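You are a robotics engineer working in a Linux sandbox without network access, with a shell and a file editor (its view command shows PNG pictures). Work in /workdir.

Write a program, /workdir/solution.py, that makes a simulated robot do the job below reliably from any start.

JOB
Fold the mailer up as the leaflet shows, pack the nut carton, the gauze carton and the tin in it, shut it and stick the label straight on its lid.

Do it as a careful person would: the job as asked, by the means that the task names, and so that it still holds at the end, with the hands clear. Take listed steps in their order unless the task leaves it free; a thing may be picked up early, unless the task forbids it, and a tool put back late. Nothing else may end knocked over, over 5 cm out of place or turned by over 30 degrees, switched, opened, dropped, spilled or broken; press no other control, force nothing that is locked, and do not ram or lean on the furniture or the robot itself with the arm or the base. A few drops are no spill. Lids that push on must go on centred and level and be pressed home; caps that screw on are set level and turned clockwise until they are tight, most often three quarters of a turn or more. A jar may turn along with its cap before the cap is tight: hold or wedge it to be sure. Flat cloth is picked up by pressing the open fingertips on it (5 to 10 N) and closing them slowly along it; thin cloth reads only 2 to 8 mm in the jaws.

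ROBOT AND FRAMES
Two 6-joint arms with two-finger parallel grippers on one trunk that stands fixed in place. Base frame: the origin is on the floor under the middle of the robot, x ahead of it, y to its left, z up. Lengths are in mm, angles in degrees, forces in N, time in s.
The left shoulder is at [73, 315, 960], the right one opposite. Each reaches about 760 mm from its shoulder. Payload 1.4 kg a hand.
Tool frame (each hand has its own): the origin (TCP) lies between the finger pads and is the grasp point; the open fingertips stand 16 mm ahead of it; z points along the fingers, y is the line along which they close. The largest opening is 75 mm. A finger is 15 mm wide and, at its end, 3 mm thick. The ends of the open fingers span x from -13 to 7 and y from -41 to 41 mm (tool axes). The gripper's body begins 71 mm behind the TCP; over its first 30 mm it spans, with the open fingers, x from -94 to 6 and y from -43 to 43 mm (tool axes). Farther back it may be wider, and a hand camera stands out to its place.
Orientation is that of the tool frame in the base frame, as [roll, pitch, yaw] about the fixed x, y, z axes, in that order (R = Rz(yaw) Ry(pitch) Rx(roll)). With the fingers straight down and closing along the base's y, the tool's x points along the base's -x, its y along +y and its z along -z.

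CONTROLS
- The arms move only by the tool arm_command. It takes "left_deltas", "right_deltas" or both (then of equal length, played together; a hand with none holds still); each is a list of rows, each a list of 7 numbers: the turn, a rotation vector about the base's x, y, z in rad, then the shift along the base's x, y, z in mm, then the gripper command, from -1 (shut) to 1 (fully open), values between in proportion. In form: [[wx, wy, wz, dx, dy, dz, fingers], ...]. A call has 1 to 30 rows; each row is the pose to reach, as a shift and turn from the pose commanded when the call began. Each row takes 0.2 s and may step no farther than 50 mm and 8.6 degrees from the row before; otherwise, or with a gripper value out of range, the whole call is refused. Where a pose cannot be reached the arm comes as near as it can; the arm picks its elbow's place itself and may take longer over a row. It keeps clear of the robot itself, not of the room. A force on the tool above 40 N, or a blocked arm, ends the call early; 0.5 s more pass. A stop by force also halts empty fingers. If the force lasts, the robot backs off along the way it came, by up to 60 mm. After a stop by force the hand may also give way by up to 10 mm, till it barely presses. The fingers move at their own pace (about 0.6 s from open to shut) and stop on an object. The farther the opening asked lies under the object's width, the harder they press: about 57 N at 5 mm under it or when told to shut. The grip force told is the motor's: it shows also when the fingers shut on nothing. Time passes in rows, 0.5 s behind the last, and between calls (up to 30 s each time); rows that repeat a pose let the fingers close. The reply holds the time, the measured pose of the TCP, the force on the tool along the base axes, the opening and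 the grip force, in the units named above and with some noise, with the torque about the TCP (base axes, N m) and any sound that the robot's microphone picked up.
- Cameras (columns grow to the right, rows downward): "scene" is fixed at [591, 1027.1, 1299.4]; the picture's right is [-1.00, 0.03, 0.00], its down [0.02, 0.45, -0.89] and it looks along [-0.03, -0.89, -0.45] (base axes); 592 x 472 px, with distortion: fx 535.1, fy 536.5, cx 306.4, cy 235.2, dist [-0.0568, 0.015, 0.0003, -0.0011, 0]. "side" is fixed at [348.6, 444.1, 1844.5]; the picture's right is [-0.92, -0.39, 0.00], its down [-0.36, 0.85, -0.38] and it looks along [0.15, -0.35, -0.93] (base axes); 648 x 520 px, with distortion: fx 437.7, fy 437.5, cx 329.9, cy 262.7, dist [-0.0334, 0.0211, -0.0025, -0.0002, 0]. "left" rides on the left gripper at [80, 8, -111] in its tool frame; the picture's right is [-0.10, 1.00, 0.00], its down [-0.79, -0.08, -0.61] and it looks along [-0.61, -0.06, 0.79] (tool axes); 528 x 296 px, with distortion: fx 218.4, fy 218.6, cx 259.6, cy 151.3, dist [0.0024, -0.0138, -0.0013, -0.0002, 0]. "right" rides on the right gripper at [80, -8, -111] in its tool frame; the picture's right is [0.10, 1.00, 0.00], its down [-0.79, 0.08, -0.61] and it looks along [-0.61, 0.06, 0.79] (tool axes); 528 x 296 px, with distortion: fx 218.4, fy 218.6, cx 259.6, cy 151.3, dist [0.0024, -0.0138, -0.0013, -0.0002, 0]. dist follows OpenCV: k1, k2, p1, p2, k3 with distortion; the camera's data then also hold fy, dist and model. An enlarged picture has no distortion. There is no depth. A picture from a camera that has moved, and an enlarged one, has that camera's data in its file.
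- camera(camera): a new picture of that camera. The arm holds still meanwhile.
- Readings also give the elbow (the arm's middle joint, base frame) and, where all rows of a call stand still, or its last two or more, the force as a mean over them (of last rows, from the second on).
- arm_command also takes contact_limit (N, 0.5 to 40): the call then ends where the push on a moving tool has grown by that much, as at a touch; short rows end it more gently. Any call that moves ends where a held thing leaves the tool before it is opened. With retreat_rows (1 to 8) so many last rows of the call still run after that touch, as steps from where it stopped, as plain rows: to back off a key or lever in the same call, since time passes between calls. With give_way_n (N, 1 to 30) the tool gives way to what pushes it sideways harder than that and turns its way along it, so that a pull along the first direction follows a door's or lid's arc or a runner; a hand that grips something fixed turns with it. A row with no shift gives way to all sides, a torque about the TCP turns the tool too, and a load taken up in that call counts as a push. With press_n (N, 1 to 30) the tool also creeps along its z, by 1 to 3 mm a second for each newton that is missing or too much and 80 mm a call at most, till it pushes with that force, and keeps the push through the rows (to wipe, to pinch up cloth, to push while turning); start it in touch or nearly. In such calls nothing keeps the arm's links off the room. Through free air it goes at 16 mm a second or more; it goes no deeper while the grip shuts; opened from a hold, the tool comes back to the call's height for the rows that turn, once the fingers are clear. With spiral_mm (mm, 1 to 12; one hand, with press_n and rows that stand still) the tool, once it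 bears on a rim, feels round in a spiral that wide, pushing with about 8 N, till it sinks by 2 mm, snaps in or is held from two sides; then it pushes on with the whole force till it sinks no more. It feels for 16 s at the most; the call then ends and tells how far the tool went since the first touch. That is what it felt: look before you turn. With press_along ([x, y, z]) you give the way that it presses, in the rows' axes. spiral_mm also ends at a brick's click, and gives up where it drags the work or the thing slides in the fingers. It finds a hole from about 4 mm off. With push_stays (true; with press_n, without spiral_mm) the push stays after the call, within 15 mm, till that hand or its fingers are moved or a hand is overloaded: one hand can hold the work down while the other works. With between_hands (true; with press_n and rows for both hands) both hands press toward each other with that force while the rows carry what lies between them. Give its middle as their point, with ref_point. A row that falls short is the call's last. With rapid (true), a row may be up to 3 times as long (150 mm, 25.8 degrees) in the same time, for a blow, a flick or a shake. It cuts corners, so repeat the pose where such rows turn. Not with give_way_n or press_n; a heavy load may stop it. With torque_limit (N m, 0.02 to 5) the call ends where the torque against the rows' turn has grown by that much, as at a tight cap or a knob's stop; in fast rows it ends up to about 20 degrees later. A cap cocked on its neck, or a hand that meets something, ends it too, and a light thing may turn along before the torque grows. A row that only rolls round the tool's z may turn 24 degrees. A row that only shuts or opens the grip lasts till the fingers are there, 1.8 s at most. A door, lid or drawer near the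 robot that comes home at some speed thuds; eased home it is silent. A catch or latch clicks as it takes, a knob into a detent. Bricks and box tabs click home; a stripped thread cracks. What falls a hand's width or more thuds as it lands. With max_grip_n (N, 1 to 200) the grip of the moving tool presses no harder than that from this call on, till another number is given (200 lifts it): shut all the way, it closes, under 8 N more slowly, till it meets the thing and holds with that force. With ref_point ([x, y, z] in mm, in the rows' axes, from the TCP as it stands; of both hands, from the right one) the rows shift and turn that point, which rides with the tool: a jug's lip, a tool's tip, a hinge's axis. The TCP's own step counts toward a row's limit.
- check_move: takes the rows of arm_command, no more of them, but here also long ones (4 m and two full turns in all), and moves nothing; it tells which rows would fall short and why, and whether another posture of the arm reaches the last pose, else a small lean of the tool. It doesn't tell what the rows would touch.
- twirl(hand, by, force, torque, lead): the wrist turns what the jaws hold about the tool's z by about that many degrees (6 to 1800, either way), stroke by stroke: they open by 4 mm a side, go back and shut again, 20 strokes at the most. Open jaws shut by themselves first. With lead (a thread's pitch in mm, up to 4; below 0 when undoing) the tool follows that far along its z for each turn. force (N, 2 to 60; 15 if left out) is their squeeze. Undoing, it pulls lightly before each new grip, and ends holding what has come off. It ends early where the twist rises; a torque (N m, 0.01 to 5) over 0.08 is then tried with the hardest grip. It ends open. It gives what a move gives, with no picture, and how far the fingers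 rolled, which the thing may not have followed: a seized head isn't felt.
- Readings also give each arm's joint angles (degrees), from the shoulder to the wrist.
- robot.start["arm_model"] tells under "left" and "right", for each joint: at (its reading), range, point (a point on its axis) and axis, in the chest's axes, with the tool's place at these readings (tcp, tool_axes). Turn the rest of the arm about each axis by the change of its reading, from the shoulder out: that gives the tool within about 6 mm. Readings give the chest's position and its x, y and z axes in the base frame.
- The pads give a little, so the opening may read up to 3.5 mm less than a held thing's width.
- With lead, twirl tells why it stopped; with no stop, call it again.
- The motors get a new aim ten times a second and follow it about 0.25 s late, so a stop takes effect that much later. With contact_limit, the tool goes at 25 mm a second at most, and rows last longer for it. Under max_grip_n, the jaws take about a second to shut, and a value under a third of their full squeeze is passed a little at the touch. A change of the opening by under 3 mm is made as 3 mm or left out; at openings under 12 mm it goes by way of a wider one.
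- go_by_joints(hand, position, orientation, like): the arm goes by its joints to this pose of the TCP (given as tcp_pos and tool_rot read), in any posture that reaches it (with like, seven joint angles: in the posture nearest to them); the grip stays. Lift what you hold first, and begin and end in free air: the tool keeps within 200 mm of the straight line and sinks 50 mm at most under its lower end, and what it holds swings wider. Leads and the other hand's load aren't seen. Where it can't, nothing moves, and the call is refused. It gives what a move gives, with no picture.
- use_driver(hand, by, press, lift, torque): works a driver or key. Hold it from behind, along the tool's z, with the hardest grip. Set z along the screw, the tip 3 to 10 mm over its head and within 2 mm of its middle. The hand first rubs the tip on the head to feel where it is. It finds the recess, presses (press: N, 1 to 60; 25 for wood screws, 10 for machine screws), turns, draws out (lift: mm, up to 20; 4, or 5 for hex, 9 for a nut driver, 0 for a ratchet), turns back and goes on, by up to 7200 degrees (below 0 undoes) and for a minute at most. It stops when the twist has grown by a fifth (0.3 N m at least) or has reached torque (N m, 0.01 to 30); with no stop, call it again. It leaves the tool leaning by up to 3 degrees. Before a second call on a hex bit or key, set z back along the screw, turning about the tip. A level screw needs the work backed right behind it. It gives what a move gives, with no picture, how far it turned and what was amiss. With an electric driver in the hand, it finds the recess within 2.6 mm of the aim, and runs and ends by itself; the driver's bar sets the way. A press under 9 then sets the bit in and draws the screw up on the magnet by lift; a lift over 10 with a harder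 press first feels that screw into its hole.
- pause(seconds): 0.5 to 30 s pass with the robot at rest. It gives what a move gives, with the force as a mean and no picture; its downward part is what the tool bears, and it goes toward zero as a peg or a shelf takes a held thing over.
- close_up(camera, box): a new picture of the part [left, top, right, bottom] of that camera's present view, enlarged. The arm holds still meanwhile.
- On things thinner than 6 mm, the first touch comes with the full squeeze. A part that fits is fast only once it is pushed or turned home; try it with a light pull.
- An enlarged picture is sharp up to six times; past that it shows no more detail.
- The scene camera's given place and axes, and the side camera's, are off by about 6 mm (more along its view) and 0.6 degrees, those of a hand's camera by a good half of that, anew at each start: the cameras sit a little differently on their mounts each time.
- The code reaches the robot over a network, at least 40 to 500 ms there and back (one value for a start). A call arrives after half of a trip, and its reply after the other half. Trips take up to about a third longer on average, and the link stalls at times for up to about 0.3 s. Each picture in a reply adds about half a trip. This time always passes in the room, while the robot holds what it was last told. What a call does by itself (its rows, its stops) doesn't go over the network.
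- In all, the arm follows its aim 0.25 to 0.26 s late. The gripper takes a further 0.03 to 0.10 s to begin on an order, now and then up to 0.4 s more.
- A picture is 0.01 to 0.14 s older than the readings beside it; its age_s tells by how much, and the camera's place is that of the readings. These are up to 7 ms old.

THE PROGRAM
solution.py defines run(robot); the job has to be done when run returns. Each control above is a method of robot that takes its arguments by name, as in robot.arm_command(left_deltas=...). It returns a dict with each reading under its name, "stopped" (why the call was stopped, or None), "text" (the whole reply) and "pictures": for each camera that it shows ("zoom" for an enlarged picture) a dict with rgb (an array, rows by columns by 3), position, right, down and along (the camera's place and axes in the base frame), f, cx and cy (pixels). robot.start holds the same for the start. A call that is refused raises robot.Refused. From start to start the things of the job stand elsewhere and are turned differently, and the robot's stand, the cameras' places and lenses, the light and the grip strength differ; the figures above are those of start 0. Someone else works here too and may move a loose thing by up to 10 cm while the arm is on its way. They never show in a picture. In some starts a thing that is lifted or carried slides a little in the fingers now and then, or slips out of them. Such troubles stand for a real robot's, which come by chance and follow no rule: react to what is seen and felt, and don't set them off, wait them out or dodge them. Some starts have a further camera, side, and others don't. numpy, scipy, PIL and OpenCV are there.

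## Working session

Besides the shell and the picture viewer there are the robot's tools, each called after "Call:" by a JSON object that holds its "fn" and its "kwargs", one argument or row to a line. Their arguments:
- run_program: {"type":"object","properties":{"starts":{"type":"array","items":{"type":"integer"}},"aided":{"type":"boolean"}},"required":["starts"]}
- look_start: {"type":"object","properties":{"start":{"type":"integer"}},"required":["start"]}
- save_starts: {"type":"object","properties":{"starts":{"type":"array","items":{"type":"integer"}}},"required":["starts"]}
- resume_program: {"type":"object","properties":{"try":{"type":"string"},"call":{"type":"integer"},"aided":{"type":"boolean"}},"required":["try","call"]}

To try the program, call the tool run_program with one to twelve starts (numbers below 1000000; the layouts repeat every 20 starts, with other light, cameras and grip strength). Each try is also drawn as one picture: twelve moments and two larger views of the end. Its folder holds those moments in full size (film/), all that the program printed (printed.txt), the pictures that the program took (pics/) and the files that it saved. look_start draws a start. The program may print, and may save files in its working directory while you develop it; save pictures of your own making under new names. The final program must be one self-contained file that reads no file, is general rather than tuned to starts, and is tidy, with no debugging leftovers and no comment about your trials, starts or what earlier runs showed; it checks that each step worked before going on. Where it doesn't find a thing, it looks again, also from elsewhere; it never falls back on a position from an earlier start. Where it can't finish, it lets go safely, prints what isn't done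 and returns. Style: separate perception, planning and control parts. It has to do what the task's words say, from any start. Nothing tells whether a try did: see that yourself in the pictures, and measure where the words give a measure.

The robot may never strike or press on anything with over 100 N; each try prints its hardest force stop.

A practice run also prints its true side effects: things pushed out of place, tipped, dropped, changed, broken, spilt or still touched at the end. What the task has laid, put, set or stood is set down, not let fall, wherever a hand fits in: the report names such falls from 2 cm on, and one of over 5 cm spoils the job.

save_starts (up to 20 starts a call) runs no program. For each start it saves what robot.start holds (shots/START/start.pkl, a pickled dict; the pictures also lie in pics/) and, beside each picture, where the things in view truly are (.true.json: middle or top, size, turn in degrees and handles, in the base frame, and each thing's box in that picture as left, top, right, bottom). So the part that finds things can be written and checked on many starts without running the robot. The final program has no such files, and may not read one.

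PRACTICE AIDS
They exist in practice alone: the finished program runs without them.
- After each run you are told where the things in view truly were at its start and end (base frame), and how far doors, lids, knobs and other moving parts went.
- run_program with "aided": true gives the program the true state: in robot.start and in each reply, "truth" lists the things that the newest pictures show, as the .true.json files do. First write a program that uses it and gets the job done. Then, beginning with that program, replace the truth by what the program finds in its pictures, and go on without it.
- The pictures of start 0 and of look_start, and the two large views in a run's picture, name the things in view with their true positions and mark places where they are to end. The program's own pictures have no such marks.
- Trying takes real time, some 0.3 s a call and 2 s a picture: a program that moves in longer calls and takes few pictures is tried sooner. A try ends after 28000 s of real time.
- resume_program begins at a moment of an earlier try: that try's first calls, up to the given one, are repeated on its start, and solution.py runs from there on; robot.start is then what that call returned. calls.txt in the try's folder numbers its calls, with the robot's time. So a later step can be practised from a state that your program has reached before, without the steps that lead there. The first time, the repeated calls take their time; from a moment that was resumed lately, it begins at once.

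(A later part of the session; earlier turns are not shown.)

View /tmp/m.jpg

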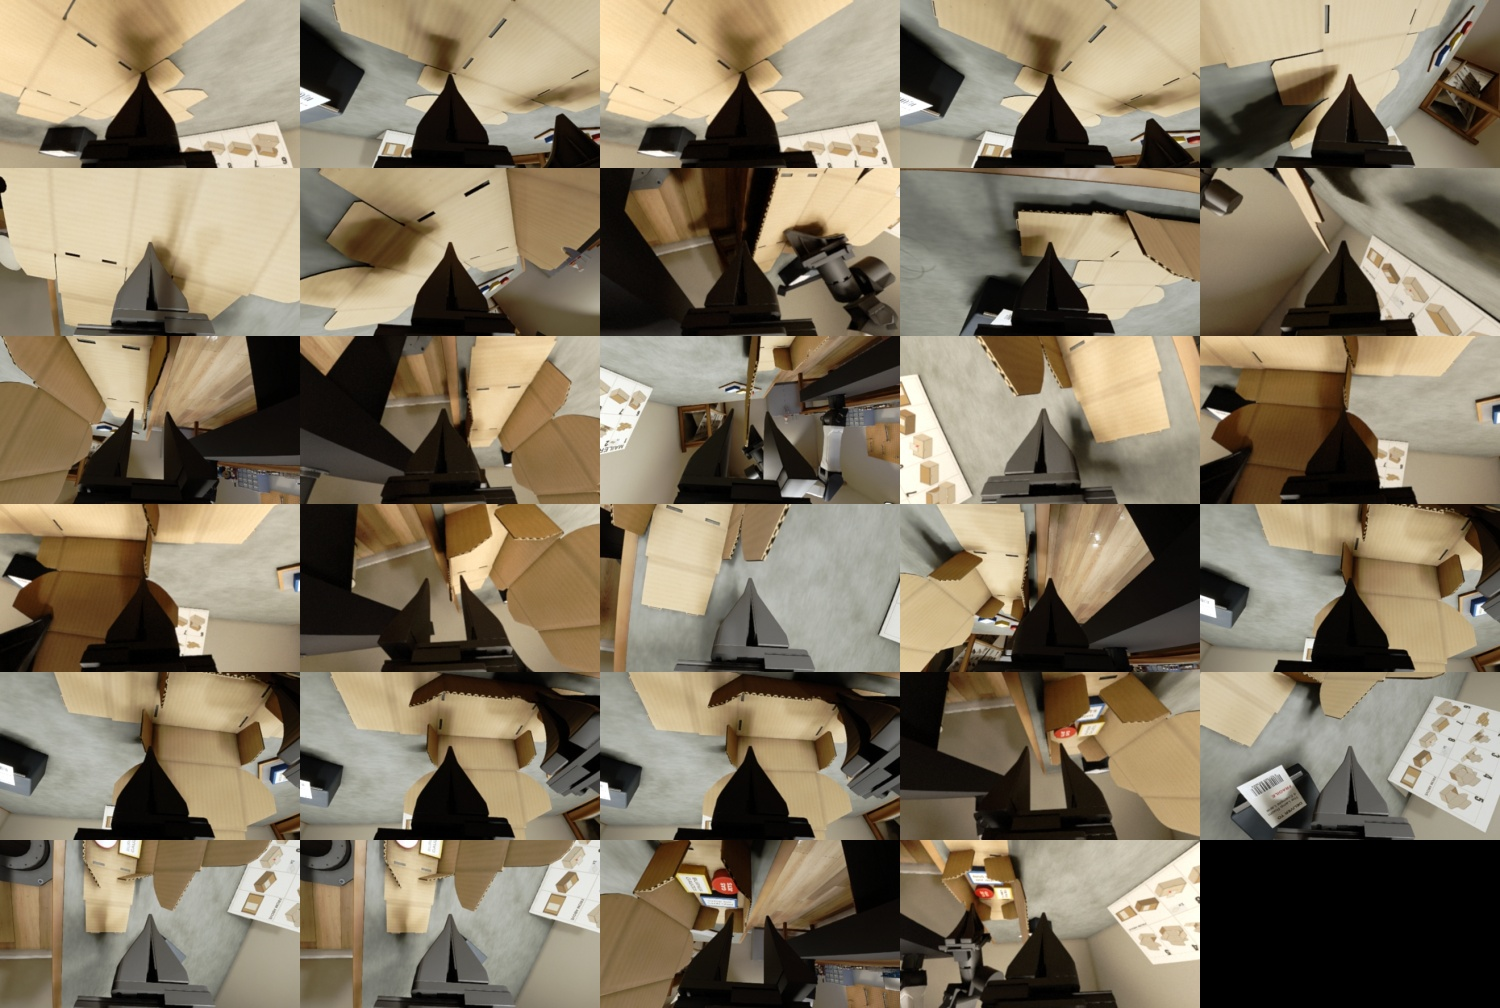

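```bash
cd /workdir && cp -r src tools/src_079 && python3 - <<'E'
exec(open('/tmp/sub.py').read())
sub('see',"0, range(-175, 0, 10))}","0, range(-90, 90, 10))}")
sub('see',"it has been moved. Returns whether the fit is good.","it has been moved. Returns how good the fit is.")
sub('job',"        self.planner, self.holding = Planner(self.world), set()\n","        self.planner, self.holding = Planner(self.world), set()\n        self.former, self.doubted, self.label_grip = self.world.folds, {}, None\n")
put('job','look','''
    def look(self):
        """Fit the mailer's model to new pictures; if it fits poorly, to more of them from elsewhere."""
        world, views = self.world, []
        before = world.x, world.cov
        for swing in 0, 40:
            world.x, world.cov = (values.copy() for values in before)
            views += self.views(swing)
            fit = self.see(views)
            if fit > GOOD_FIT:
                break
        if fit < GOOD_FIT / 2:
            raise Failed('the mailer cannot be made out')
        self.former = world.folds

    def peer(self, hand, spot, dip, distance, reach):
        """An enlarged picture of what lies round a spot, from the hand's camera."""
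        bearing = np.degrees(np.arctan2(*(spot - BASE[hand])[1::-1]))
        self.travel(hand, self.plan(hand, viewing(hand, spot, bearing, dip, distance))[0])
        return self.rig.picture(hand, spot + block(-reach, reach, -reach, reach, 0, 20))

    def doubt(self, name, pose):
        """A thing does not show in its pose: call the stroke off, unless a closer look has already found it there."""
        if apart(self.doubted.get(name, np.eye(4)), pose)[0] > 4:
            self.doubted[name] = pose
            raise Moved(f'the {name} has been moved')
''')
put('job','approach','''
    def approach(self, hand, goal):
        """Go to the start of a stroke, and see from there that the mailer is still in its place."""
        self.travel(hand, goal)
        if not self.holding:
            score, samples = likeness(self.world, [self.rig.picture(hand)], slack=2.5).sum(1)
            self.trace(f'near {score / max(samples, 1):.2f}/{samples:.0f}', hand)
            if score < 0.25 * samples - 3:
                self.doubt('mailer', self.world.ground)
''')
put('job','see','''
    def see(self, views):
        return track_mailer(self.world, views, self.former)
''')
put('job','pack','''
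    def pack(self, hand, name, pose):
        """Carry an item from this pose into the mailer; if that fails, back again."""
        rig, width = self.rig, ITEMS[name][0]
        work = self.plan(hand, packing(self.world, name, pose))
        self.travel(hand, work[0])
        seen = find_thing([rig.picture(hand)], name, pose, 30, 0.1)
        self.trace(f'seen {seen is not None and apply(inverse(pose), seen[:3, 3])}', hand)
        if seen is None or apart(seen, pose)[0] > 10:
            self.doubt(name, pose)
        self.descend(hand, work[1:3])
        rig.grip(hand, 0, ITEM_GRIP)
        self.planner.laden.add(hand)
        try:
            self.check_grip(hand, width, name)
            rig.move({hand: [work[3].pose]}, speed=12)
            self.approach(hand, Goal(work[4].pose, 0))
            self.check_grip(hand, width, name)
            self.descend(hand, work[5:])
        except Failed:
            if rig.opening(hand) > 10 and apart(rig.goal[hand], work[2].pose)[0] > 5:
                self.travel(hand, Goal(work[3].pose, 0))
                self.descend(hand, work[1:3])
            self.planner.laden.remove(hand)
            rig.grip(hand, work[2].gap)
            raise
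        self.trace(f'set {rig.opening(hand)}', hand)
        rig.grip(hand, work[7].gap)
        self.planner.laden.remove(hand)
        rig.move({hand: [frame(p=24 * UP) @ work[7].pose, work[4].pose]}, speed=8)

    def descend(self, hand, goals):
        self.rig.move({hand: [goals[0].pose]}, speed=10)
        self.rig.settle(hand)
        self.rig.move({hand: [goal.pose for goal in goals[1:]]}, speed=4)
''')
put('job','peel','''
    def peel(self, hand, label):
        rig, work = self.rig, self.plan(hand, peeling(label))
        self.travel(hand, work[0])
        rig.settle(hand)
        rig.move({hand: work[1:2]}, speed=4)
        rig.settle(hand)
        rig.grip(hand, 0, 40)
        self.planner.laden.add(hand)
        self.label_grip = flush_grip(label, work[1].pose)
        rig.move({hand: work[2:]}, speed=4)

    def check_label(self, hand):
        """See with the other hand's camera that the fingers hold the label, and whether it has slid in them."""
        expected = self.rig.tool(hand) @ inverse(self.label_grip) @ about(vec(0, -LABEL_HOLD, 0), (-1, 0, 0), LABEL_DROOP)
        self.holding.add(hand)
        for dip in 82, 65:
            seen = find_thing([self.peer(OTHER[hand], expected[:3, 3], dip, 260, 80)], 'label', expected, 30, 0.2)
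            if seen is not None:
                slide = inverse(expected) @ seen
                self.trace(f'label {slide[:2, 3]} {yaw_of(slide):.1f}', hand)
                if any(np.greater(apart(seen, expected), (7, 2.5))):
                    self.label_grip = inverse(slide) @ self.label_grip
                return
        self.planner.laden.remove(hand)
        raise Failed('the label is not in the fingers')
''')
put('job','lay','''
    def lay(self, hand):
        """Lay the label on the lid; the other hand holds it down while the fingers draw out."""
        rig, other = self.rig, OTHER[hand]
        self.approach(hand, self.plan(hand, laying(self.world, self.label_grip))[0])
        self.check_label(hand)
        rig.move({hand: self.plan(hand, laying(self.world, self.label_grip))}, speed=4)
        self.planner.laden.remove(hand)
        hold = self.plan(other, pressing(self.world, other, *(LABEL_SPOT + (0, 13, -1)), 0, 6, 25))
        self.hold(other, hold)
        rig.grip(hand, 8)
        rig.move({hand: [rig.goal[hand] @ frame(p=-45 * UP)]}, speed=2)
        self.holding.remove(hand)
        self.let_go(other, hold)
''')
sub('plan',"LABEL_SPOT, LABEL_HOLD = vec(15, 2, 72), 31.0","LABEL_SPOT, LABEL_HOLD, LABEL_DROOP = vec(15, 2, 72), 31.0, 6.0")
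put('plan','pinching','');put('plan','pinch_turns','')
put('plan','peeling','''
def peeling(label):
    """The fingers, sloping down to it, pinch the label's overhanging end by its faces and lift it off the feeder."""
    def path(swing, slope, side):
        R = rot((-1, 0, 0), slope) @ rot(UP, swing) @ facing((0, 1, 0), side * UP)
        track = (-70, 0, 22), (-LABEL_HOLD, 0, 22), (-LABEL_HOLD - 2, 90, 0)
        return [Goal(label @ placed(R, vec(0, y, z)), gap) for y, z, gap in track]
    return [(abs(swing - 20) / 15 + abs(slope - 30) / 4, swing, slope, side)
            for swing, slope, side in product(range(0, 41, 5), (26, 30, 34), (1, -1))], path


def flush_grip(label, pose):
    """The tool's pose in the label's frame, once fingers that shut in this pose have turned it flush with their pads."""
    grip = inverse(label) @ pose
    return about(apply(grip, TIP), (1, 0, 0), np.degrees(np.arctan2(-grip[2, 2], grip[1, 2]))) @ grip
''')
put('plan','laying','''
def laying(world, grip):
    """The fingers, which have this pose in the label's frame, set its far end on the lid and lower the rest."""
    def path(slope):
        track = (-37, 90), (-21, 55), (-26, 40), (-31, 25), (-35, 10)
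        return [Goal(world.ground @ frame(rot((-1, 0, 0), slope), LABEL_SPOT + (0, y, z)) @ frame(p=(0, LABEL_HOLD, 0)) @ grip,
                     0, snug=4) for y, z in track]
    return [(abs(slope - 32) / 4, slope) for slope in range(28, 47, 2)], path
''')
put('job','map_table','''
    def map_table(self, views):
        views = [self.world.adopt(view) for view in views if view.camera in HANDS]
        colours = mosaic(views, TABLE)
        self.table_edge, leaflet = find_table_edge(colours, self.world.ground), find_leaflet(colours)
        if leaflet is not None:
            self.planner.avoid('leaflet', leaflet)
        for name in THINGS:
            if not self.spot(name, views):
                self.search(name)
        gauze, tin, nut = (self.found[name][:3, 3] for name in ITEMS)
        across = np.degrees(np.arctan2(*(tin - nut)[1::-1])) + 90
        self.board = flat_frame(*gauze[:2], across)
        self.planner.avoid('board', apply(self.board, LADEN_BOARD))
        self.planner.avoid('feeder', apply(self.found['label'], FEEDER))

    def spot(self, name, views, place=(480, 0), reach=570):
        """Note where these views show a thing. Returns whether they do."""
        on_board = self.board is None or all(np.abs(apply(inverse(self.board), (*place, 0)))[:2] < (70, 130))
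        level = LABEL_LEVEL if name == 'label' else TABLE + BOARD * on_board
        pose = find_thing(views, name, flat_frame(*place, -90, level), reach)
        if pose is not None:
            self.found[name] = pose
        return pose is not None

    def search(self, name):
        for hand, joints in product(HANDS, SURVEY):
            with suppress(Failed):
                self.park(OTHER[hand])
                self.travel(hand, Goal(link_frames(hand, np.add(joints, (-12, 0, 0, 0, 0, 0)))[6], 0))
                if self.spot(name, [self.rig.picture(hand)]):
                    return
        raise Failed(f'the {name} is not to be seen')

    def locate(self, hand, name):
        """A thing's pose, from a close look."""
        for dip in 62, 62, 70, 54:
            last = self.found[name][:3, 3]
            if not self.spot(name, [self.peer(hand, last, dip, 250, 100)], last[:2], 130):
                self.search(name)
            elif np.linalg.norm(self.found[name][:3, 3] - last) < 35:
                return self.found[name]
        raise Failed(f'the {name} cannot be made out')

    def shows(self, hand, name, level):
        """Whether a look from above shows a thing within the mailer's walls, at this height."""
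        plane = self.world.ground @ frame(p=level * UP)
        pose = find_thing([self.peer(hand, plane[:3, 3], 78, 340 - level, 110)], name, plane, 90, 0.1)
        self.trace(f'shows {name} {pose is not None and (apply(inverse(plane), pose[:3, 3])[:2], round(yaw_of(inverse(plane) @ pose)))}', hand)
        return pose is not None and all(np.abs(apply(inverse(plane), pose[:3, 3]))[:2] < (78, 50))
''')
sub('job',"self.found, self.table_edge, self.home = {}, None, None","self.found, self.table_edge, self.board, self.home = {}, None, None, None")
sub('job',"self.until(partial(self.is_packed, name), f'the {name} is not packed', *(partial(attempt, name, *way) for way in ways))",
"self.until(partial(self.shows, 'left', name, CARD), f'the {name} is not packed',\n                       *(partial(attempt, name, *way) for way in ways))")
put('job','grasp_wall','''
    def grasp_wall(self, hand, wall, place, *later):
        """Grip a wall, with the mailer near this place and so that it can be carried through the later states."""
        states = [{'tilt': 0, wall: 88, **state} for state in ({}, *later)]
        self.until(lambda: hand in self.holding, f'the {wall} wall is not gripped', *[partial(self.grasp, hand, wall, states)] * 3,
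                   ready=partial(self.bring, place, 25, 10))
''')
sub('job',"self.grasp_wall('right', 'front')","self.grasp_wall('right', 'front', self.home)")
sub('job',"self.grasp_wall('right', 'back', dict(roll=12))","self.grasp_wall('right', 'back', self.home, dict(roll=12))")
sub('job',"self.grasp_wall('left', 'front', dict(place","self.grasp_wall('left', 'front', self.home, dict(place")
sub('job',"self.grasp_wall(OTHER[hand], 'front')","self.grasp_wall(OTHER[hand], 'front', BOX_PLACE)")
put('job','shut_lid','''
    def steady_box(self):
        if 'right' not in self.holding:
            if self.world.folds['lid'] < 20:
                self.bring(BOX_PLACE)
            lids = [dict(lid=a) for a in (0, 45, 88)]
            self.hold('right', self.plan('right', pressing(self.world, 'right', 81, 20, 74, 0, 11, 35, lids))[:3])

    def shut_lid(self):
        until = partial(self.until, ready=self.steady_box)
        until(self.past('tuck', 38), 'the tuck flap does not stay folded', *[partial(self.crease_flap, 'left')] * 3)
        until(self.past('lid', 35), 'the lid does not stay bent', *[partial(self.bend_lid, 'left')] * 3)
        until(self.past('lid', 64), 'the tuck flap does not go in', *[partial(self.tuck_in, 'left')] * 4)
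        self.until(self.past('lid', 88), 'the lid does not stay shut', *(partial(self.press_lid, 'right', force) for force in (6, 9, 12)))
''')
sub('job',"    def tuck_in(self, hand):","""    def bend_lid(self, hand):
        now = self.world.folds['lid']
        angles = [now, *(a for a in (28, 40, 55, 70) if a > now + 5), 80, 64, 50]
        self.crease(hand, self.plan(hand, closing(self.world, hand, (15, 216), angles, 1.5)), 'lid')

    def tuck_in(self, hand):""")
put('job','stick_label','''
    def stick_label(self):
        def attempt():
            if 'right' not in self.planner.laden:
                self.peel('right', self.locate('right', 'label'))
            self.lay('right')

        def smooth():
            while spots:
                self.press('left', LABEL_SPOT + (0, spots[-1], -1), 36, 8)
                spots.pop()

        spots, labelled = [4, 32, -24], partial(self.shows, 'left', 'label', LABEL_SPOT[2])
        self.until(labelled, 'the label is not on the lid', *[attempt] * 4)
        self.until(lambda: not spots and labelled(), 'the label does not stick', smooth, smooth, smooth)
''')
# dev
for n in 'find_things','locate','pack','is_packed': put('dev',n,'')
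sub('dev',"    packed=()\n","")
put('dev','see','''
    def see(s,views):
        r,w=s.rig,s.world;m=r.truth.get('mailer');s.nlook+=1;t=time.process_time();e=w.folds
        r.record(views,f'look{s.nlook}',former=s.former);fit=Job.see(s,views);f=w.folds
        print(f'look{s.nlook} fit {fit:.2f} {time.process_time()-t:.0f}s',w.x[[0,1,5]].round(),*[f'{abbr(k)}={a:.0f}' for k,a in f.items() if abs(a-s.former[k])>3 or abs(a-e[k])>8],'|',
          *([np.round(apply(w.panels()['base'],(0,0,1.5))[:2]-s.off-m['centre'][:2]),round(wrap(w.x[5]-m['yaw']-s.dyaw))] if 'mailer' in r.named else []),*[f'ERR {abbr(k)}={f[k]:.0f}/{a:.0f}' for k,a in r.fresh.items() if abs(f[k]-a)>4])
        r.keep(views[0],True,str(s.nlook));return fit
    def peer(s,*a):
        v=Job.peer(s,*a);s.rig.record([v],'peer');s.rig.keep(v,False,'peer');return v
    def locate(s,h,n):
        P=Job.locate(s,h,n)
        if n in s.rig.truth: D=inverse(s.true_pose(n))@P;print('   located',n,D[:3,3],round(wrap(yaw_of(D),180)))
        return P
''')
sub('dev',"def record(s,views,tag):\n        d=dict(","def record(s,views,tag,**k):\n        d=dict(k,")
sub('dev',";s.dyaw=wrap(w.x[5]-m['yaw']);s.map_table(views[:8])",";s.dyaw=wrap(w.x[5]-m['yaw'])")
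E
cat > fake_more.py <<'E'
Hands.check_grip=lambda *a:None
DevJob.see=lambda *a:1
S.likeness=lambda *a,**k:np.ones((2,2))
DevRig.keep=lambda *a,**k:None
_find=S.find_thing;_n={}
def ft(views,name,plane,reach,least=None):
    if reach>500: return _find(views,name,plane,reach)
    if reach==130: return JOB.true_pose(name)
    if reach==90:
        _n[name]=_n.get(name,0)+1;return plane if _n[name]>1 else None
    return plane
S.find_thing=ft
_go=DevJob.go
def go(s,*a): globals()['JOB']=s;_go(s,*a)
DevJob.go=go
DevJob.trace=lambda s,t,h:t.startswith('FAIL') and print(t)
E
./mk.sh < /tmp/full.py; (./fk.sh 21 > /tmp/o21 &  ./fk.sh 28 > /tmp/o28; wait); cat /tmp/o21 /tmp/o28 | cut -c1-200
```

```text
== survey 0s cpu 0s
leaflet 828.0
== centre_blank 6s cpu 6s
== raise_long_walls 6s cpu 6s
== build_left_side 17s cpu 17s
== build_right_side 22s cpu 23s
== pack_items 25s cpu 26s
   located gauze carton [0. 0. 0.] 0
   located tin [0. 0. 0.] 0
   located nut carton [0. 0. 0.] 0
   things [('gau', [-329.0, 157.0, 18.0], -18), ('tin', [-353.0, 83.0, 18.0], -18), ('nut', [-306.0, 228.0, 18.0], -18), ('lab', [342.0, 81.0, 75.0], 16)]
== fold_wings 28s cpu 28s
== shut_lid 29s cpu 29s
== stick_label 31s cpu 31s
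   located label [0. 0. 0.] 0
  why left z [ 0.1  0.2 -1. ] x [-0.3 -0.9 -0.2] [joint,self,room,arms] [-3. 21. 21. 19.] at [0 0 0 0] of 1 q [41.3 45.1 38.7 86.3 93.1 23.7]
     gap 0 {}
  why left z [ 0.1  0.1 -1. ] x [-0.5 -0.9 -0.2] [joint,self,room,arms] [-3. 21. 21. 19.] at [0 0 0 0] of 1 q [41.7 45.8 37.6 86.4 91.5 14.3]
     gap 0 {}
FAILED no clear pose for the left hand
   things [('gau', [-329.0, 157.0, 18.0], -18), ('tin', [-353.0, 83.0, 18.0], -18), ('nut', [-306.0, 228.0, 18.0], -18), ('lab', [342.0, 81.0, 75.0], 16)]
calls 439 pics 158 sim 1381 cpu 32
== survey 0s cpu 0s
leaflet 876.0
== centre_blank 6s cpu 6s
== raise_long_walls 7s cpu 7s
== build_left_side 19s cpu 19s
== build_right_side 23s cpu 24s
== pack_items 28s cpu 28s
   located gauze carton [0. 0. 0.] 0
   located tin [0. 0. 0.] 0
   located nut carton [0. 0. 0.] 0
   things [('gau', [-439.0, 98.0, 18.0], -53), ('tin', [-500.0, 52.0, 18.0], -53), ('nut', [-379.0, 144.0, 18.0], -53), ('lab', [278.0, 115.0, 75.0], -33)]
== fold_wings 31s cpu 31s
== shut_lid 32s cpu 32s
== stick_label 34s cpu 34s
   located label [0. 0. 0.] 0
  why left z [ 0.1  0.1 -1. ] x [-0.6 -0.8 -0.2] [joint,self,room,arms] [-4. 21. 21. 10.] at [0 0 0 0] of 1 q [41.5 46.  36.1 87.7 89.8  4.9]
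     gap 0 {}
  why left z [ 0.2  0.1 -1. ] x [-0.8 -0.5 -0.2] [joint,self,room,arms] [-5. 21. 21.  9.] at [0 0 0 0] of 1 q [ 42.5  46.8  34.6  89.   86.5 -13.9]
     gap 0 {}
FAILED no clear pose for the left hand
   things [('gau', [-439.0, 98.0, 18.0], -53), ('tin', [-500.0, 52.0, 18.0], -53), ('nut', [-379.0, 144.0, 18.0], -53), ('lab', [278.0, 115.0, 75.0], -33)]
calls 446 pics 164 sim 1410 cpu 35
```

```bash
cd /workdir && python3 - <<'E'
exec(open('/tmp/sub.py').read())
put('plan','viewing','''
def viewing(hand, target, bearing, dip, distance, rolls=(0,)):
    """The hand's camera looks at a point, from about this far, along about this bearing and dip."""
    def path(turn, steeper, farther, off, roll):
        along = rot(UP, bearing + turn) @ rot((0, 1, 0), min(dip + steeper, 89))[:, 0]
        right = rot(along, roll) @ unit(np.cross(UP, along))
        axes = rot(right, off - 16) @ np.column_stack([right, np.cross(along, right), along])
        return [Goal(frame(axes, target - along * (distance + farther)) @ inverse(MOUNTS[hand]), 0)]
    changes = product(range(-40, 41, 10), range(-18, 19, 6), (-50, 0, 50), (-6, 0, 6), rolls)
    return [(np.square(np.divide(c, (25, 15, 70, 15, 200))).sum(), *c) for c in changes], path
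''')
sub('job',"viewing(hand, spot, bearing, dip, distance))","viewing(hand, spot, bearing, dip, distance, range(-120, 121, 40)))")
sub('dev',"v=Job.peer(s,*a);","v=Job.peer(s,*a);d=a[1]-v.pose[:3,3];LOUD and print('   peer',a[2:4],apply(inverse(s.rig.goal[a[0]]@MOUNTS[a[0]]),a[1]),a[1]-(s.rig.goal[a[0]]@MOUNTS[a[0]])[:3,3]);")
E
./mk.sh < /tmp/full.py; (./fk.sh 21 > /tmp/o21 &  ./fk.sh 23 > /tmp/o28; wait); cat /tmp/o21 /tmp/o28 | grep -v '==\|things\|located'| cut -c1-200
```

```text
leaflet 828.0
   peer (78, 337.0) [  0.  -92.9 323.9] [  53.3  -45.5 -329.6]
   peer (62, 250) [  0.  -68.9 240.3] [ 116.8   11.7 -220.7]
   peer (78, 337.0) [  0.  -92.9 323.9] [  53.3  -45.5 -329.6]
   peer (78, 337.0) [  0.  -92.9 323.9] [  53.3  -45.5 -329.6]
   peer (62, 250) [  0.  -68.9 240.3] [ 115.7   19.5 -220.7]
   peer (78, 337.0) [  0.  -92.9 323.9] [  53.3  -45.5 -329.6]
   peer (78, 337.0) [  0.  -92.9 323.9] [  53.3  -45.5 -329.6]
   peer (62, 250) [  0.  -68.9 240.3] [ 139.6    6.9 -207.3]
   peer (78, 337.0) [  0.  -92.9 323.9] [  53.3  -45.5 -329.6]
   peer (78, np.float64(268.0)) [  0.  -73.9 257.6] [  42.4  -36.1 -262.1]
   peer (62, 250) [ -0.  -68.9 240.3] [ 117.3   -5.1 -220.7]
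   peer (82, 260) [  0.  -71.7 249.9] [  52.8  -34.1 -252.3]
   peer (78, np.float64(268.0)) [  0.  -73.9 257.6] [  42.4  -36.1 -262.1]
   peer (78, np.float64(268.0)) [  0.  -73.9 257.6] [  42.4  -36.1 -262.1]
calls 450 pics 159 sim 1416 cpu 36
leaflet 768.0
   peer (78, 337.0) [  0.  -92.9 323.9] [  53.3  -45.5 -329.6]
   peer (62, 250) [  0.  -68.9 240.3] [ 116.2  -16.7 -220.7]
   peer (78, 337.0) [  0.  -92.9 323.9] [  53.3  -45.5 -329.6]
   peer (78, 337.0) [  0.  -92.9 323.9] [  53.3  -45.5 -329.6]
   peer (62, 250) [  0.  -68.9 240.3] [ 116.3  -15.8 -220.7]
   peer (78, 337.0) [  0.  -92.9 323.9] [  53.3  -45.5 -329.6]
   peer (78, 337.0) [  0.  -92.9 323.9] [  53.3  -45.5 -329.6]
   peer (62, 250) [  0.  -68.9 240.3] [ 116.3  -16.  -220.7]
   peer (78, 337.0) [  0.  -92.9 323.9] [  53.3  -45.5 -329.6]
   peer (78, np.float64(268.0)) [  0.  -73.9 257.6] [  42.4  -36.1 -262.1]
   peer (62, 250) [  0.  -68.9 240.3] [ 115.9  -18.2 -220.7]
   peer (82, 260) [  0.  -71.7 249.9] [  26.3  -24.9 -257.5]
   peer (78, np.float64(268.0)) [  0.  -73.9 257.6] [  42.4  -36.1 -262.1]
   peer (78, np.float64(268.0)) [  0.  -73.9 257.6] [  42.4  -36.1 -262.1]
calls 471 pics 171 sim 1502 cpu 52
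```

```bash
cd /workdir && python3 - <<'E'
exec(open('/tmp/sub.py').read())
sub('see',"def find_thing(views, name, plane, reach, least=None):","def find_thing(views, name, plane, reach, share=1.0):")
sub('see',"None if it does not show.\"\"\"\n    looks, matches","None if less than this\n    share of it shows.\"\"\"\n    looks, matches")
sub('see',"merit > (least or (0.2 if looks.height else 0.55))","merit > share * (0.2 if looks.height else 0.55)")
sub('job',"pose, 30, 0.1)","pose, 30, 0.5)");sub('job',"expected, 30, 0.2)","expected, 30, 0.4)");sub('job',"plane, 90, 0.1)","plane, 90, 0.5)")
sub('dev',"d=a[1]-v.pose[:3,3];LOUD and print('   peer',a[2:4],apply(inverse(s.rig.goal[a[0]]@MOUNTS[a[0]]),a[1]),a[1]-(s.rig.goal[a[0]]@MOUNTS[a[0]])[:3,3]);","")
sub('dev',"def guarded(f):","""_match=match_thing
def match_thing(*a):
    o=_match(*a);DevJob.merit=round(float(o[0]),2);return o
def guarded(f):""")
sub('dev',"def trace(s,tag,hand): s.rig.say(tag,[hand])","""def trace(s,tag,hand):
        if tag.split()[0] in('near','seen','shows','label','FAILED'): print('  ',tag,*[s.merit]*(tag[0] in 'sl'))
        else: s.rig.say(tag,[hand])""")
E
./mk.sh < /tmp/full.py; ./fk.sh 21 | tail -2
```

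```text
   things [('gau', [-329.0, 157.0, 18.0], -18), ('tin', [-353.0, 83.0, 18.0], -18), ('nut', [-306.0, 228.0, 18.0], -18), ('lab', [342.0, 81.0, 75.0], 16)]
calls 450 pics 159 sim 1416 cpu 32
```

Call:
{"fn": "run_program", "kwargs": {
  "starts": [20,21,22,23,26,28],
  "aided": true
}}

```text
start 20: the program ran to its end; ended at 2075 s after 888 calls; force stops 0; side effects: pk label is still touched; parcel flap is still touched; picture: runs/079_start20/film.png
truly, at the start (base frame, mm): mailer middle [549.0, 41.0, 741.0], turned 35.0 degrees; nut carton middle [437.0, 471.0, 758.0], turned -121.0 degrees; mailer inside top [546.0, 45.0, 743.0], turned 35.0 degrees; gauze carton middle [502.0, 433.0, 758.0], turned -121.0 degrees; tin middle [568.0, 392.0, 758.0], turned -121.0 degrees; label middle [517.0, -347.0, 815.0], turned -104.0 degrees; label feeder middle [557.0, -357.0, 777.0], turned -104.0 degrees; order parts board middle [502.0, 433.0, 745.0], turned -121.0 degrees; mailer left inner wall middle [384.0, -75.0, 741.0], turned to 0.0 degrees (shut 90.0, open 0.0); mailer tuck flap middle [398.0, 255.0, 741.0], turned to -0.0 degrees (shut 90.0, open 0.0); mailer left wall top middle [416.0, -53.0, 741.0], turned to 0.0 degrees (shut 90.0, open 0.0); mailer left front ear middle [510.0, -93.0, 741.0], turned to -0.0 degrees (shut 90.0, open 0.0)
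truly, at the end (base frame, mm): mailer middle [351.0, 83.0, 741.0], turned -95.0 degrees; nut carton middle [357.0, 113.0, 751.0], turned 175.0 degrees; mailer inside top [355.0, 82.0, 743.0], turned -95.0 degrees; gauze carton middle [369.0, 49.0, 751.0], turned -99.0 degrees; tin middle [322.0, 50.0, 751.0], turned -132.0 degrees; label middle [379.0, -10.0, 892.0], turned -90.0 degrees; mailer tuck flap middle [351.0, 83.0, 926.0], turned to 56.9 degrees (shut 90.0, open 0.0); mailer right lid wing middle [360.0, 3.0, 857.0], turned to 86.3 degrees (shut 90.0, open 0.0); mailer left lid wing middle [374.0, 159.0, 857.0], turned to 87.7 degrees (shut 90.0, open 0.0); mailer right wall top middle [344.0, -2.0, 813.0], turned to 85.0 degrees (shut 90.0, open 0.0); mailer lid middle [393.0, 79.0, 864.0], turned to 12.3 degrees (shut 90.0, open 0.0); mailer right inner wall middle [344.0, 2.0, 778.0], turned to 94.4 degrees (shut 90.0, open 0.0); mailer right outer wall middle [343.0, -6.0, 777.0], turned to 89.6 degrees (shut 90.0, open 0.0); mailer left wall top middle [359.0, 167.0, 813.0], turned to 79.5 degrees (shut 90.0, open 0.0); mailer right front ear middle [313.0, 0.0, 776.0], turned to 89.5 degrees (shut 90.0, open 0.0); mailer right back ear middle [373.0, -5.0, 775.0], turned to 89.5 degrees (shut 90.0, open 0.0)
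truly, parts that move: mailer left inner wall turns from 90 (shut) to 0 (open) degrees: 0 at the start, -3.4 to 109.2 on the way, 99.8 at the end; mailer tuck flap turns from 90 (shut) to 0 (open) degrees: -0 at the start, -0 to 91.1 on the way, 56.9 at the end; mailer left wall top turns from 90 (shut) to 0 (open) degrees: 0 at the start, -2.1 to 82.2 on the way, 79.5 at the end; mailer left front ear turns from 90 (shut) to 0 (open) degrees: -0 at the start, -27.9 to 160.4 on the way, 89.5 at the end; mailer left back ear turns from 90 (shut) to 0 (open) degrees: 0 at the start, -1.3 to 159 on the way, 89.5 at the end; mailer left outer wall turns from 90 (shut) to 0 (open) degrees: -0 at the start, -0 to 90.5 on the way, 89.7 at the end; mailer left lid wing turns from 90 (shut) to 0 (open) degrees: 0 at the start, 0 to 147.6 on the way, 87.7 at the end; mailer lid turns from 90 (shut) to 0 (open) degrees: -0 at the start, -7.2 to 16.9 on the way, 12.3 at the end
EXC Failed('the label is not on the lid (no clear pose for the right hand)') stick_label:2509 until:2286

start 21: the program ran to its end; ended at 2252 s after 770 calls; force stops 0; side effects: none; picture: runs/079_start21/film.png
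truly, at the start (base frame, mm): mailer middle [404.0, -60.0, 741.0], turned -97.0 degrees; nut carton middle [609.0, 330.0, 758.0], turned 74.0 degrees; mailer inside top [408.0, -60.0, 743.0], turned -97.0 degrees; gauze carton middle [537.0, 351.0, 758.0], turned 74.0 degrees; tin middle [462.0, 372.0, 758.0], turned 74.0 degrees; label middle [484.0, -321.0, 815.0], turned -72.0 degrees; mailer right inner wall middle [379.0, -259.0, 741.0], turned to 0.0 degrees (shut 90.0, open 0.0); mailer right wall top middle [384.0, -221.0, 741.0], turned to 0.0 degrees (shut 90.0, open 0.0); label feeder middle [523.0, -309.0, 777.0], turned -72.0 degrees; mailer right outer wall middle [388.0, -183.0, 741.0], turned to -0.0 degrees (shut 90.0, open 0.0); mailer right front ear middle [303.0, -157.0, 741.0], turned to -0.0 degrees (shut 90.0, open 0.0); mailer right back ear middle [478.0, -179.0, 741.0], turned to 0.0 degrees (shut 90.0, open 0.0); order parts board middle [537.0, 351.0, 745.0], turned 74.0 degrees; mailer right lid wing middle [567.0, -184.0, 741.0], turned to 0.0 degrees (shut 90.0, open 0.0); mailer front wall middle [315.0, -49.0, 741.0], turned to 0.0 degrees (shut 90.0, open 0.0)
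truly, at the end (base frame, mm): mailer middle [388.0, 14.0, 741.0], turned -85.0 degrees; nut carton middle [383.0, 47.0, 751.0], turned 6.0 degrees; mailer inside top [392.0, 15.0, 743.0], turned -85.0 degrees; gauze carton middle [419.0, 3.0, 751.0], turned 96.0 degrees; tin middle [369.0, -1.0, 767.0], turned 95.0 degrees; label middle [376.0, -5.0, 812.0], turned -84.0 degrees; mailer left wall top middle [380.0, 99.0, 813.0], turned to 82.7 degrees (shut 90.0, open 0.0); mailer lid middle [388.0, 14.0, 810.0], turned to 91.6 degrees (shut 90.0, open 0.0); mailer left lid wing middle [383.0, 91.0, 784.0], turned to 89.2 degrees (shut 90.0, open 0.0); mailer left inner wall middle [380.0, 95.0, 778.0], turned to 96.7 degrees (shut 90.0, open 0.0); mailer left outer wall middle [380.0, 102.0, 777.0], turned to 89.7 degrees (shut 90.0, open 0.0); mailer left back ear middle [409.0, 102.0, 775.0], turned to 89.5 degrees (shut 90.0, open 0.0); mailer back wall middle [441.0, 19.0, 777.0], turned to 90.9 degrees (shut 90.0, open 0.0); mailer left front ear middle [349.0, 96.0, 776.0], turned to 89.5 degrees (shut 90.0, open 0.0); mailer right wall top middle [396.0, -72.0, 813.0], turned to 77.6 degrees (shut 90.0, open 0.0); mailer tuck flap middle [337.0, 9.0, 776.0], turned to 88.0 degrees (shut 90.0, open 0.0)
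truly, parts that move: mailer right inner wall turns from 90 (shut) to 0 (open) degrees: 0 at the start, -2.2 to 110 on the way, 86.7 at the end; mailer right wall top turns from 90 (shut) to 0 (open) degrees: 0 at the start, -0.9 to 98 on the way, 77.6 at the end; mailer right outer wall turns from 90 (shut) to 0 (open) degrees: -0 at the start, -0 to 90.4 on the way, 88.9 at the end; mailer right front ear turns from 90 (shut) to 0 (open) degrees: -0 at the start, -24.7 to 154.5 on the way, 89.4 at the end; mailer right back ear turns from 90 (shut) to 0 (open) degrees: 0 at the start, -5.3 to 155.2 on the way, 89.4 at the end; mailer right lid wing turns from 90 (shut) to 0 (open) degrees: 0 at the start, 0 to 146.6 on the way, 105.6 at the end; mailer front wall turns from 90 (shut) to 0 (open) degrees: 0 at the start, -0.5 to 145.5 on the way, 88 at the end; mailer left front ear turns from 90 (shut) to 0 (open) degrees: -0 at the start, -24.7 to 163.4 on the way, 89.5 at the end

start 22: the program ran to its end; ended at 796 s after 307 calls; force stops 0; side effects: parcel lid is still touched; parcel flap is still touched; picture: runs/079_start22/film.png
truly, at the start (base frame, mm): mailer middle [486.0, 130.0, 741.0], turned -148.0 degrees; nut carton middle [454.0, 446.0, 758.0], turned 98.0 degrees; mailer inside top [488.0, 127.0, 743.0], turned -148.0 degrees; gauze carton middle [380.0, 435.0, 758.0], turned 98.0 degrees; tin middle [303.0, 424.0, 758.0], turned 98.0 degrees; label middle [459.0, -263.0, 815.0], turned -83.0 degrees; mailer right inner wall middle [315.0, 24.0, 741.0], turned to 0.0 degrees (shut 90.0, open 0.0); mailer right wall top middle [347.0, 44.0, 741.0], turned to 0.0 degrees (shut 90.0, open 0.0); mailer right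 outer wall middle [381.0, 65.0, 741.0], turned to -0.0 degrees (shut 90.0, open 0.0); order parts board middle [380.0, 435.0, 745.0], turned 98.0 degrees; mailer right front ear middle [347.0, 148.0, 741.0], turned to -0.0 degrees (shut 90.0, open 0.0); mailer right back ear middle [440.0, -2.0, 741.0], turned to 0.0 degrees (shut 90.0, open 0.0); mailer front wall middle [439.0, 206.0, 741.0], turned to 0.0 degrees (shut 90.0, open 0.0); mailer right lid wing middle [491.0, -75.0, 741.0], turned to 0.0 degrees (shut 90.0, open 0.0); mailer left front ear middle [532.0, 262.0, 741.0], turned to -0.0 degrees (shut 90.0, open 0.0); mailer back wall middle [533.0, 54.0, 741.0], turned to -0.0 degrees (shut 90.0, open 0.0)
truly, at the end (base frame, mm): mailer middle [308.0, 48.0, 778.0], turned -96.0 degrees; nut carton middle [454.0, 446.0, 758.0], turned 98.0 degrees; mailer inside top [312.0, 48.0, 776.0], turned -96.0 degrees; gauze carton middle [380.0, 435.0, 758.0], turned 98.0 degrees; tin middle [303.0, 424.0, 758.0], turned 98.0 degrees; label middle [459.0, -263.0, 815.0], turned -83.0 degrees; mailer right lid wing middle [404.0, -66.0, 824.0], turned to 0.6 degrees (shut 90.0, open 0.0); mailer tuck flap middle [422.0, 36.0, 908.0], turned to 2.7 degrees (shut 90.0, open 0.0); mailer lid middle [416.0, 37.0, 824.0], turned to 59.8 degrees (shut 90.0, open 0.0); mailer right back ear middle [366.0, -68.0, 756.0], turned to -0.7 degrees (shut 90.0, open 0.0); mailer right front ear middle [274.0, -57.0, 845.0], turned to -10.2 degrees (shut 90.0, open 0.0); mailer back wall middle [379.0, 40.0, 757.0], turned to 67.8 degrees (shut 90.0, open 0.0); mailer front wall middle [290.0, 51.0, 843.0], turned to 84.6 degrees (shut 90.0, open 0.0); mailer right outer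 wall middle [295.0, -75.0, 779.0], turned to 1.2 degrees (shut 90.0, open 0.0); mailer right wall top middle [291.0, -114.0, 780.0], turned to 1.2 degrees (shut 90.0, open 0.0); mailer left lid wing middle [428.0, 139.0, 823.0], turned to -1.3 degrees (shut 90.0, open 0.0)
truly, parts that move: mailer right inner wall turns from 90 (shut) to 0 (open) degrees: 0 at the start, 0 to 0 on the way, -0 at the end; mailer right wall top turns from 90 (shut) to 0 (open) degrees: 0 at the start, 0 to 2 on the way, 1.2 at the end; mailer right outer wall turns from 90 (shut) to 0 (open) degrees: -0 at the start, -0 to 3.1 on the way, 1.2 at the end; mailer right front ear turns from 90 (shut) to 0 (open) degrees: -0 at the start, -23.5 to -0 on the way, -10.2 at the end; mailer right back ear turns from 90 (shut) to 0 (open) degrees: 0 at the start, -5.4 to 0.7 on the way, -0.7 at the end; mailer front wall turns from 90 (shut) to 0 (open) degrees: 0 at the start, -0.4 to 145.1 on the way, 84.6 at the end; mailer right lid wing turns from 90 (shut) to 0 (open) degrees: 0 at the start, 0 to 0.7 on the way, 0.6 at the end; mailer left front ear turns from 90 (shut) to 0 (open) degrees: -0 at the start, -23.5 to 164.6 on the way, 98.2 at the end
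EXC Failed('the mailer cannot be made out') build_left_side:2448 lock_side:2434 until:2301 look:1920

start 23: the program ran to its end; ended at 1314 s after 515 calls; force stops 0; side effects: parcel front is still touched; parcel left inner is still touched; picture: runs/079_start23/film.png
truly, at the start (base frame, mm): mailer middle [461.0, -60.0, 741.0], turned 45.0 degrees; nut carton middle [427.0, 252.0, 758.0], turned -97.0 degrees; mailer inside top [458.0, -57.0, 743.0], turned 45.0 degrees; gauze carton middle [501.0, 243.0, 758.0], turned -97.0 degrees; tin middle [578.0, 233.0, 758.0], turned -97.0 degrees; label middle [356.0, -349.0, 815.0], turned -82.0 degrees; mailer left back ear middle [321.0, -74.0, 741.0], turned to 0.0 degrees (shut 90.0, open 0.0); mailer left wall top middle [345.0, -175.0, 741.0], turned to 0.0 degrees (shut 90.0, open 0.0); mailer left outer wall middle [373.0, -147.0, 741.0], turned to -0.0 degrees (shut 90.0, open 0.0); mailer left inner wall middle [318.0, -201.0, 741.0], turned to 0.0 degrees (shut 90.0, open 0.0); mailer left lid wing middle [263.0, -7.0, 741.0], turned to 0.0 degrees (shut 90.0, open 0.0); mailer back wall middle [398.0, 4.0, 741.0], turned to -0.0 degrees (shut 90.0, open 0.0); mailer left front ear middle [446.0, -199.0, 741.0], turned to -0.0 degrees (shut 90.0, open 0.0); mailer lid middle [336.0, 66.0, 741.0], turned to -0.0 degrees (shut 90.0, open 0.0); label feeder middle [396.0, -344.0, 777.0], turned -82.0 degrees; mailer front wall middle [524.0, -123.0, 741.0], turned to 0.0 degrees (shut 90.0, open 0.0)
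truly, at the end (base frame, mm): mailer middle [391.0, 60.0, 741.0], turned -91.0 degrees; nut carton middle [428.0, 255.0, 758.0], turned -97.0 degrees; mailer inside top [395.0, 60.0, 743.0], turned -91.0 degrees; gauze carton middle [502.0, 246.0, 758.0], turned -97.0 degrees; tin middle [580.0, 236.0, 758.0], turned -97.0 degrees; label middle [356.0, -349.0, 815.0], turned -82.0 degrees; mailer front wall middle [334.0, 61.0, 777.0], turned to 86.0 degrees (shut 90.0, open 0.0); mailer left front ear middle [360.0, 147.0, 777.0], turned to 87.9 degrees (shut 90.0, open 0.0); mailer left inner wall middle [392.0, 124.0, 806.0], turned to 67.6 degrees (shut 90.0, open 0.0); mailer left outer wall middle [393.0, 155.0, 777.0], turned to 79.0 degrees (shut 90.0, open 0.0); mailer left wall top middle [393.0, 160.0, 814.0], turned to 51.5 degrees (shut 90.0, open 0.0); mailer left back ear middle [425.0, 145.0, 777.0], turned to 87.9 degrees (shut 90.0, open 0.0); mailer back wall middle [447.0, 59.0, 777.0], turned to 86.0 degrees (shut 90.0, open 0.0); mailer right front ear middle [357.0, -24.0, 777.0], turned to 89.4 degrees (shut 90.0, open 0.0); mailer lid middle [454.0, 59.0, 865.0], turned to -0.9 degrees (shut 90.0, open 0.0); mailer left lid wing middle [457.0, 162.0, 864.0], turned to 0.0 degrees (shut 90.0, open 0.0)
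truly, parts that move: mailer left back ear turns from 90 (shut) to 0 (open) degrees: 0 at the start, -1.3 to 160.5 on the way, 87.9 at the end; mailer left wall top turns from 90 (shut) to 0 (open) degrees: 0 at the start, -2.1 to 95.6 on the way, 51.5 at the end; mailer left outer wall turns from 90 (shut) to 0 (open) degrees: -0 at the start, -1.1 to 90.8 on the way, 79 at the end; mailer left inner wall turns from 90 (shut) to 0 (open) degrees: 0 at the start, -3.4 to 110.2 on the way, 67.6 at the end; mailer left lid wing turns from 90 (shut) to 0 (open) degrees: 0 at the start, 0 to 0.1 on the way, 0 at the end; mailer back wall turns from 90 (shut) to 0 (open) degrees: -0 at the start, -0 to 88 on the way, 86 at the end; mailer left front ear turns from 90 (shut) to 0 (open) degrees: -0 at the start, -18.4 to 156.5 on the way, 87.9 at the end; mailer lid turns from 90 (shut) to 0 (open) degrees: -0 at the start, -0.9 to 13.6 on the way, -0.9 at the end
EXC Failed('the side wall does not lock') build_right_side:2460 lock_side:2435 until:2286

start 26: the program ran to its end; ended at 1166 s after 434 calls; force stops 0; side effects: parcel front is still touched; parcel left inner is still touched; picture: runs/079_start26/film.png
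truly, at the start (base frame, mm): mailer middle [453.0, -60.0, 741.0], turned -71.0 degrees; nut carton middle [453.0, 258.0, 758.0], turned 80.0 degrees; mailer inside top [456.0, -59.0, 743.0], turned -71.0 degrees; gauze carton middle [379.0, 271.0, 758.0], turned 80.0 degrees; tin middle [302.0, 285.0, 758.0], turned 80.0 degrees; label middle [483.0, -370.0, 815.0], turned -104.0 degrees; mailer left inner wall middle [388.0, 130.0, 741.0], turned to 0.0 degrees (shut 90.0, open 0.0); mailer left wall top middle [400.0, 94.0, 741.0], turned to 0.0 degrees (shut 90.0, open 0.0); mailer left front ear middle [334.0, 15.0, 741.0], turned to -0.0 degrees (shut 90.0, open 0.0); mailer left outer wall middle [413.0, 57.0, 741.0], turned to -0.0 degrees (shut 90.0, open 0.0); order parts board middle [379.0, 271.0, 745.0], turned 80.0 degrees; mailer left back ear middle [501.0, 71.0, 741.0], turned to 0.0 degrees (shut 90.0, open 0.0); mailer front wall middle [368.0, -89.0, 741.0], turned to 0.0 degrees (shut 90.0, open 0.0); label feeder middle [523.0, -380.0, 777.0], turned -104.0 degrees; mailer left lid wing middle [587.0, 94.0, 741.0], turned to 0.0 degrees (shut 90.0, open 0.0); mailer back wall middle [538.0, -31.0, 741.0], turned to -0.0 degrees (shut 90.0, open 0.0)
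truly, at the end (base frame, mm): mailer middle [396.0, 32.0, 742.0], turned -94.0 degrees; nut carton middle [453.0, 258.0, 758.0], turned 80.0 degrees; mailer inside top [400.0, 31.0, 743.0], turned -94.0 degrees; gauze carton middle [379.0, 271.0, 758.0], turned 80.0 degrees; tin middle [302.0, 285.0, 758.0], turned 80.0 degrees; label middle [483.0, -370.0, 815.0], turned -104.0 degrees; mailer left front ear middle [370.0, 119.0, 778.0], turned to 88.4 degrees (shut 90.0, open 0.0); mailer front wall middle [340.0, 35.0, 777.0], turned to 86.0 degrees (shut 90.0, open 0.0); mailer left inner wall middle [401.0, 93.0, 801.0], turned to 69.3 degrees (shut 90.0, open 0.0); mailer left outer wall middle [403.0, 124.0, 777.0], turned to 82.2 degrees (shut 90.0, open 0.0); mailer left wall top middle [403.0, 127.0, 815.0], turned to 54.5 degrees (shut 90.0, open 0.0); mailer left back ear middle [435.0, 115.0, 777.0], turned to 88.4 degrees (shut 90.0, open 0.0); mailer back wall middle [453.0, 28.0, 777.0], turned to 85.9 degrees (shut 90.0, open 0.0); mailer right front ear middle [359.0, -50.0, 778.0], turned to 92.4 degrees (shut 90.0, open 0.0); mailer lid middle [460.0, 27.0, 865.0], turned to -0.7 degrees (shut 90.0, open 0.0); mailer left lid wing middle [467.0, 130.0, 864.0], turned to 0.0 degrees (shut 90.0, open 0.0)
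truly, parts that move: mailer left inner wall turns from 90 (shut) to 0 (open) degrees: 0 at the start, -2.9 to 110.3 on the way, 69.3 at the end; mailer left wall top turns from 90 (shut) to 0 (open) degrees: 0 at the start, -1.6 to 91.8 on the way, 54.5 at the end; mailer left front ear turns from 90 (shut) to 0 (open) degrees: -0 at the start, -20.1 to 156.8 on the way, 88.4 at the end; mailer left outer wall turns from 90 (shut) to 0 (open) degrees: -0 at the start, -0 to 90.6 on the way, 82.2 at the end; mailer left back ear turns from 90 (shut) to 0 (open) degrees: 0 at the start, -1.3 to 154.8 on the way, 88.4 at the end; mailer front wall turns from 90 (shut) to 0 (open) degrees: 0 at the start, 0 to 143.9 on the way, 86 at the end; mailer left lid wing turns from 90 (shut) to 0 (open) degrees: 0 at the start, 0 to 0 on the way, 0 at the end; mailer back wall turns from 90 (shut) to 0 (open) degrees: -0 at the start, -0 to 88.7 on the way, 85.9 at the end
EXC Failed('the side wall does not lock') build_right_side:2460 lock_side:2435 until:2286

start 28: the program ran to its end; ended at 934 s after 370 calls; force stops 0; side effects: parcel lid is still touched; parcel flap is still touched; parcel right dust is still touched; picture: runs/079_start28/film.png
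truly, at the start (base frame, mm): mailer middle [471.0, 37.0, 741.0], turned -31.0 degrees; nut carton middle [529.0, 402.0, 758.0], turned 39.0 degrees; mailer inside top [473.0, 41.0, 743.0], turned -31.0 degrees; gauze carton middle [481.0, 460.0, 758.0], turned 39.0 degrees; tin middle [432.0, 520.0, 758.0], turned 39.0 degrees; label middle [523.0, -256.0, 815.0], turned -121.0 degrees; label feeder middle [558.0, -278.0, 777.0], turned -121.0 degrees; order parts board middle [481.0, 460.0, 745.0], turned 39.0 degrees; mailer right front ear middle [520.0, -94.0, 741.0], turned to -0.0 degrees (shut 90.0, open 0.0); mailer front wall middle [426.0, -40.0, 741.0], turned to 0.0 degrees (shut 90.0, open 0.0)
truly, at the end (base frame, mm): mailer middle [394.0, 6.0, 741.0], turned -91.0 degrees; nut carton middle [529.0, 402.0, 758.0], turned 39.0 degrees; mailer inside top [398.0, 6.0, 743.0], turned -91.0 degrees; gauze carton middle [481.0, 460.0, 758.0], turned 39.0 degrees; tin middle [432.0, 520.0, 758.0], turned 39.0 degrees; label middle [523.0, -256.0, 815.0], turned -121.0 degrees; mailer right lid wing middle [446.0, -99.0, 864.0], turned to 0.6 degrees (shut 90.0, open 0.0); mailer tuck flap middle [447.0, 4.0, 949.0], turned to 0.5 degrees (shut 90.0, open 0.0); mailer lid middle [449.0, 4.0, 865.0], turned to 3.3 degrees (shut 90.0, open 0.0); mailer right back ear middle [447.0, -105.0, 776.0], turned to -1.1 degrees (shut 90.0, open 0.0); mailer back wall middle [449.0, 4.0, 777.0], turned to 88.2 degrees (shut 90.0, open 0.0); mailer right front ear middle [331.0, -101.0, 775.0], turned to -8.2 degrees (shut 90.0, open 0.0); mailer left lid wing middle [452.0, 108.0, 864.0], turned to 0.0 degrees (shut 90.0, open 0.0); mailer right outer wall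 middle [391.0, -118.0, 742.0], turned to 0.1 degrees (shut 90.0, open 0.0); mailer front wall middle [337.0, 7.0, 777.0], turned to 85.7 degrees (shut 90.0, open 0.0); mailer right wall top middle [390.0, -157.0, 742.0], turned to 1.1 degrees (shut 90.0, open 0.0)
truly, parts that move: mailer right front ear turns from 90 (shut) to 0 (open) degrees: -0 at the start, -20.3 to -0 on the way, -8.2 at the end; mailer front wall turns from 90 (shut) to 0 (open) degrees: 0 at the start, 0 to 144 on the way, 85.7 at the end; mailer left front ear turns from 90 (shut) to 0 (open) degrees: -0 at the start, -20.3 to 156.7 on the way, 93.7 at the end; mailer left wall top turns from 90 (shut) to 0 (open) degrees: -0 at the start, -0.7 to 75.8 on the way, 40.7 at the end; mailer left outer wall turns from 90 (shut) to 0 (open) degrees: -0 at the start, -0 to 90.9 on the way, 48.3 at the end; mailer left lid wing turns from 90 (shut) to 0 (open) degrees: 0 at the start, 0 to 0 on the way, 0 at the end; mailer left inner wall turns from 90 (shut) to 0 (open) degrees: -0 at the start, -1.9 to 114.2 on the way, 67.2 at the end; mailer left back ear turns from 90 (shut) to 0 (open) degrees: 0 at the start, -1.3 to 157 on the way, 93.5 at the end
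EXC Failed('the mailer cannot be made out') build_left_side:2448 lock_side:2435 until:2301 look:1920
```

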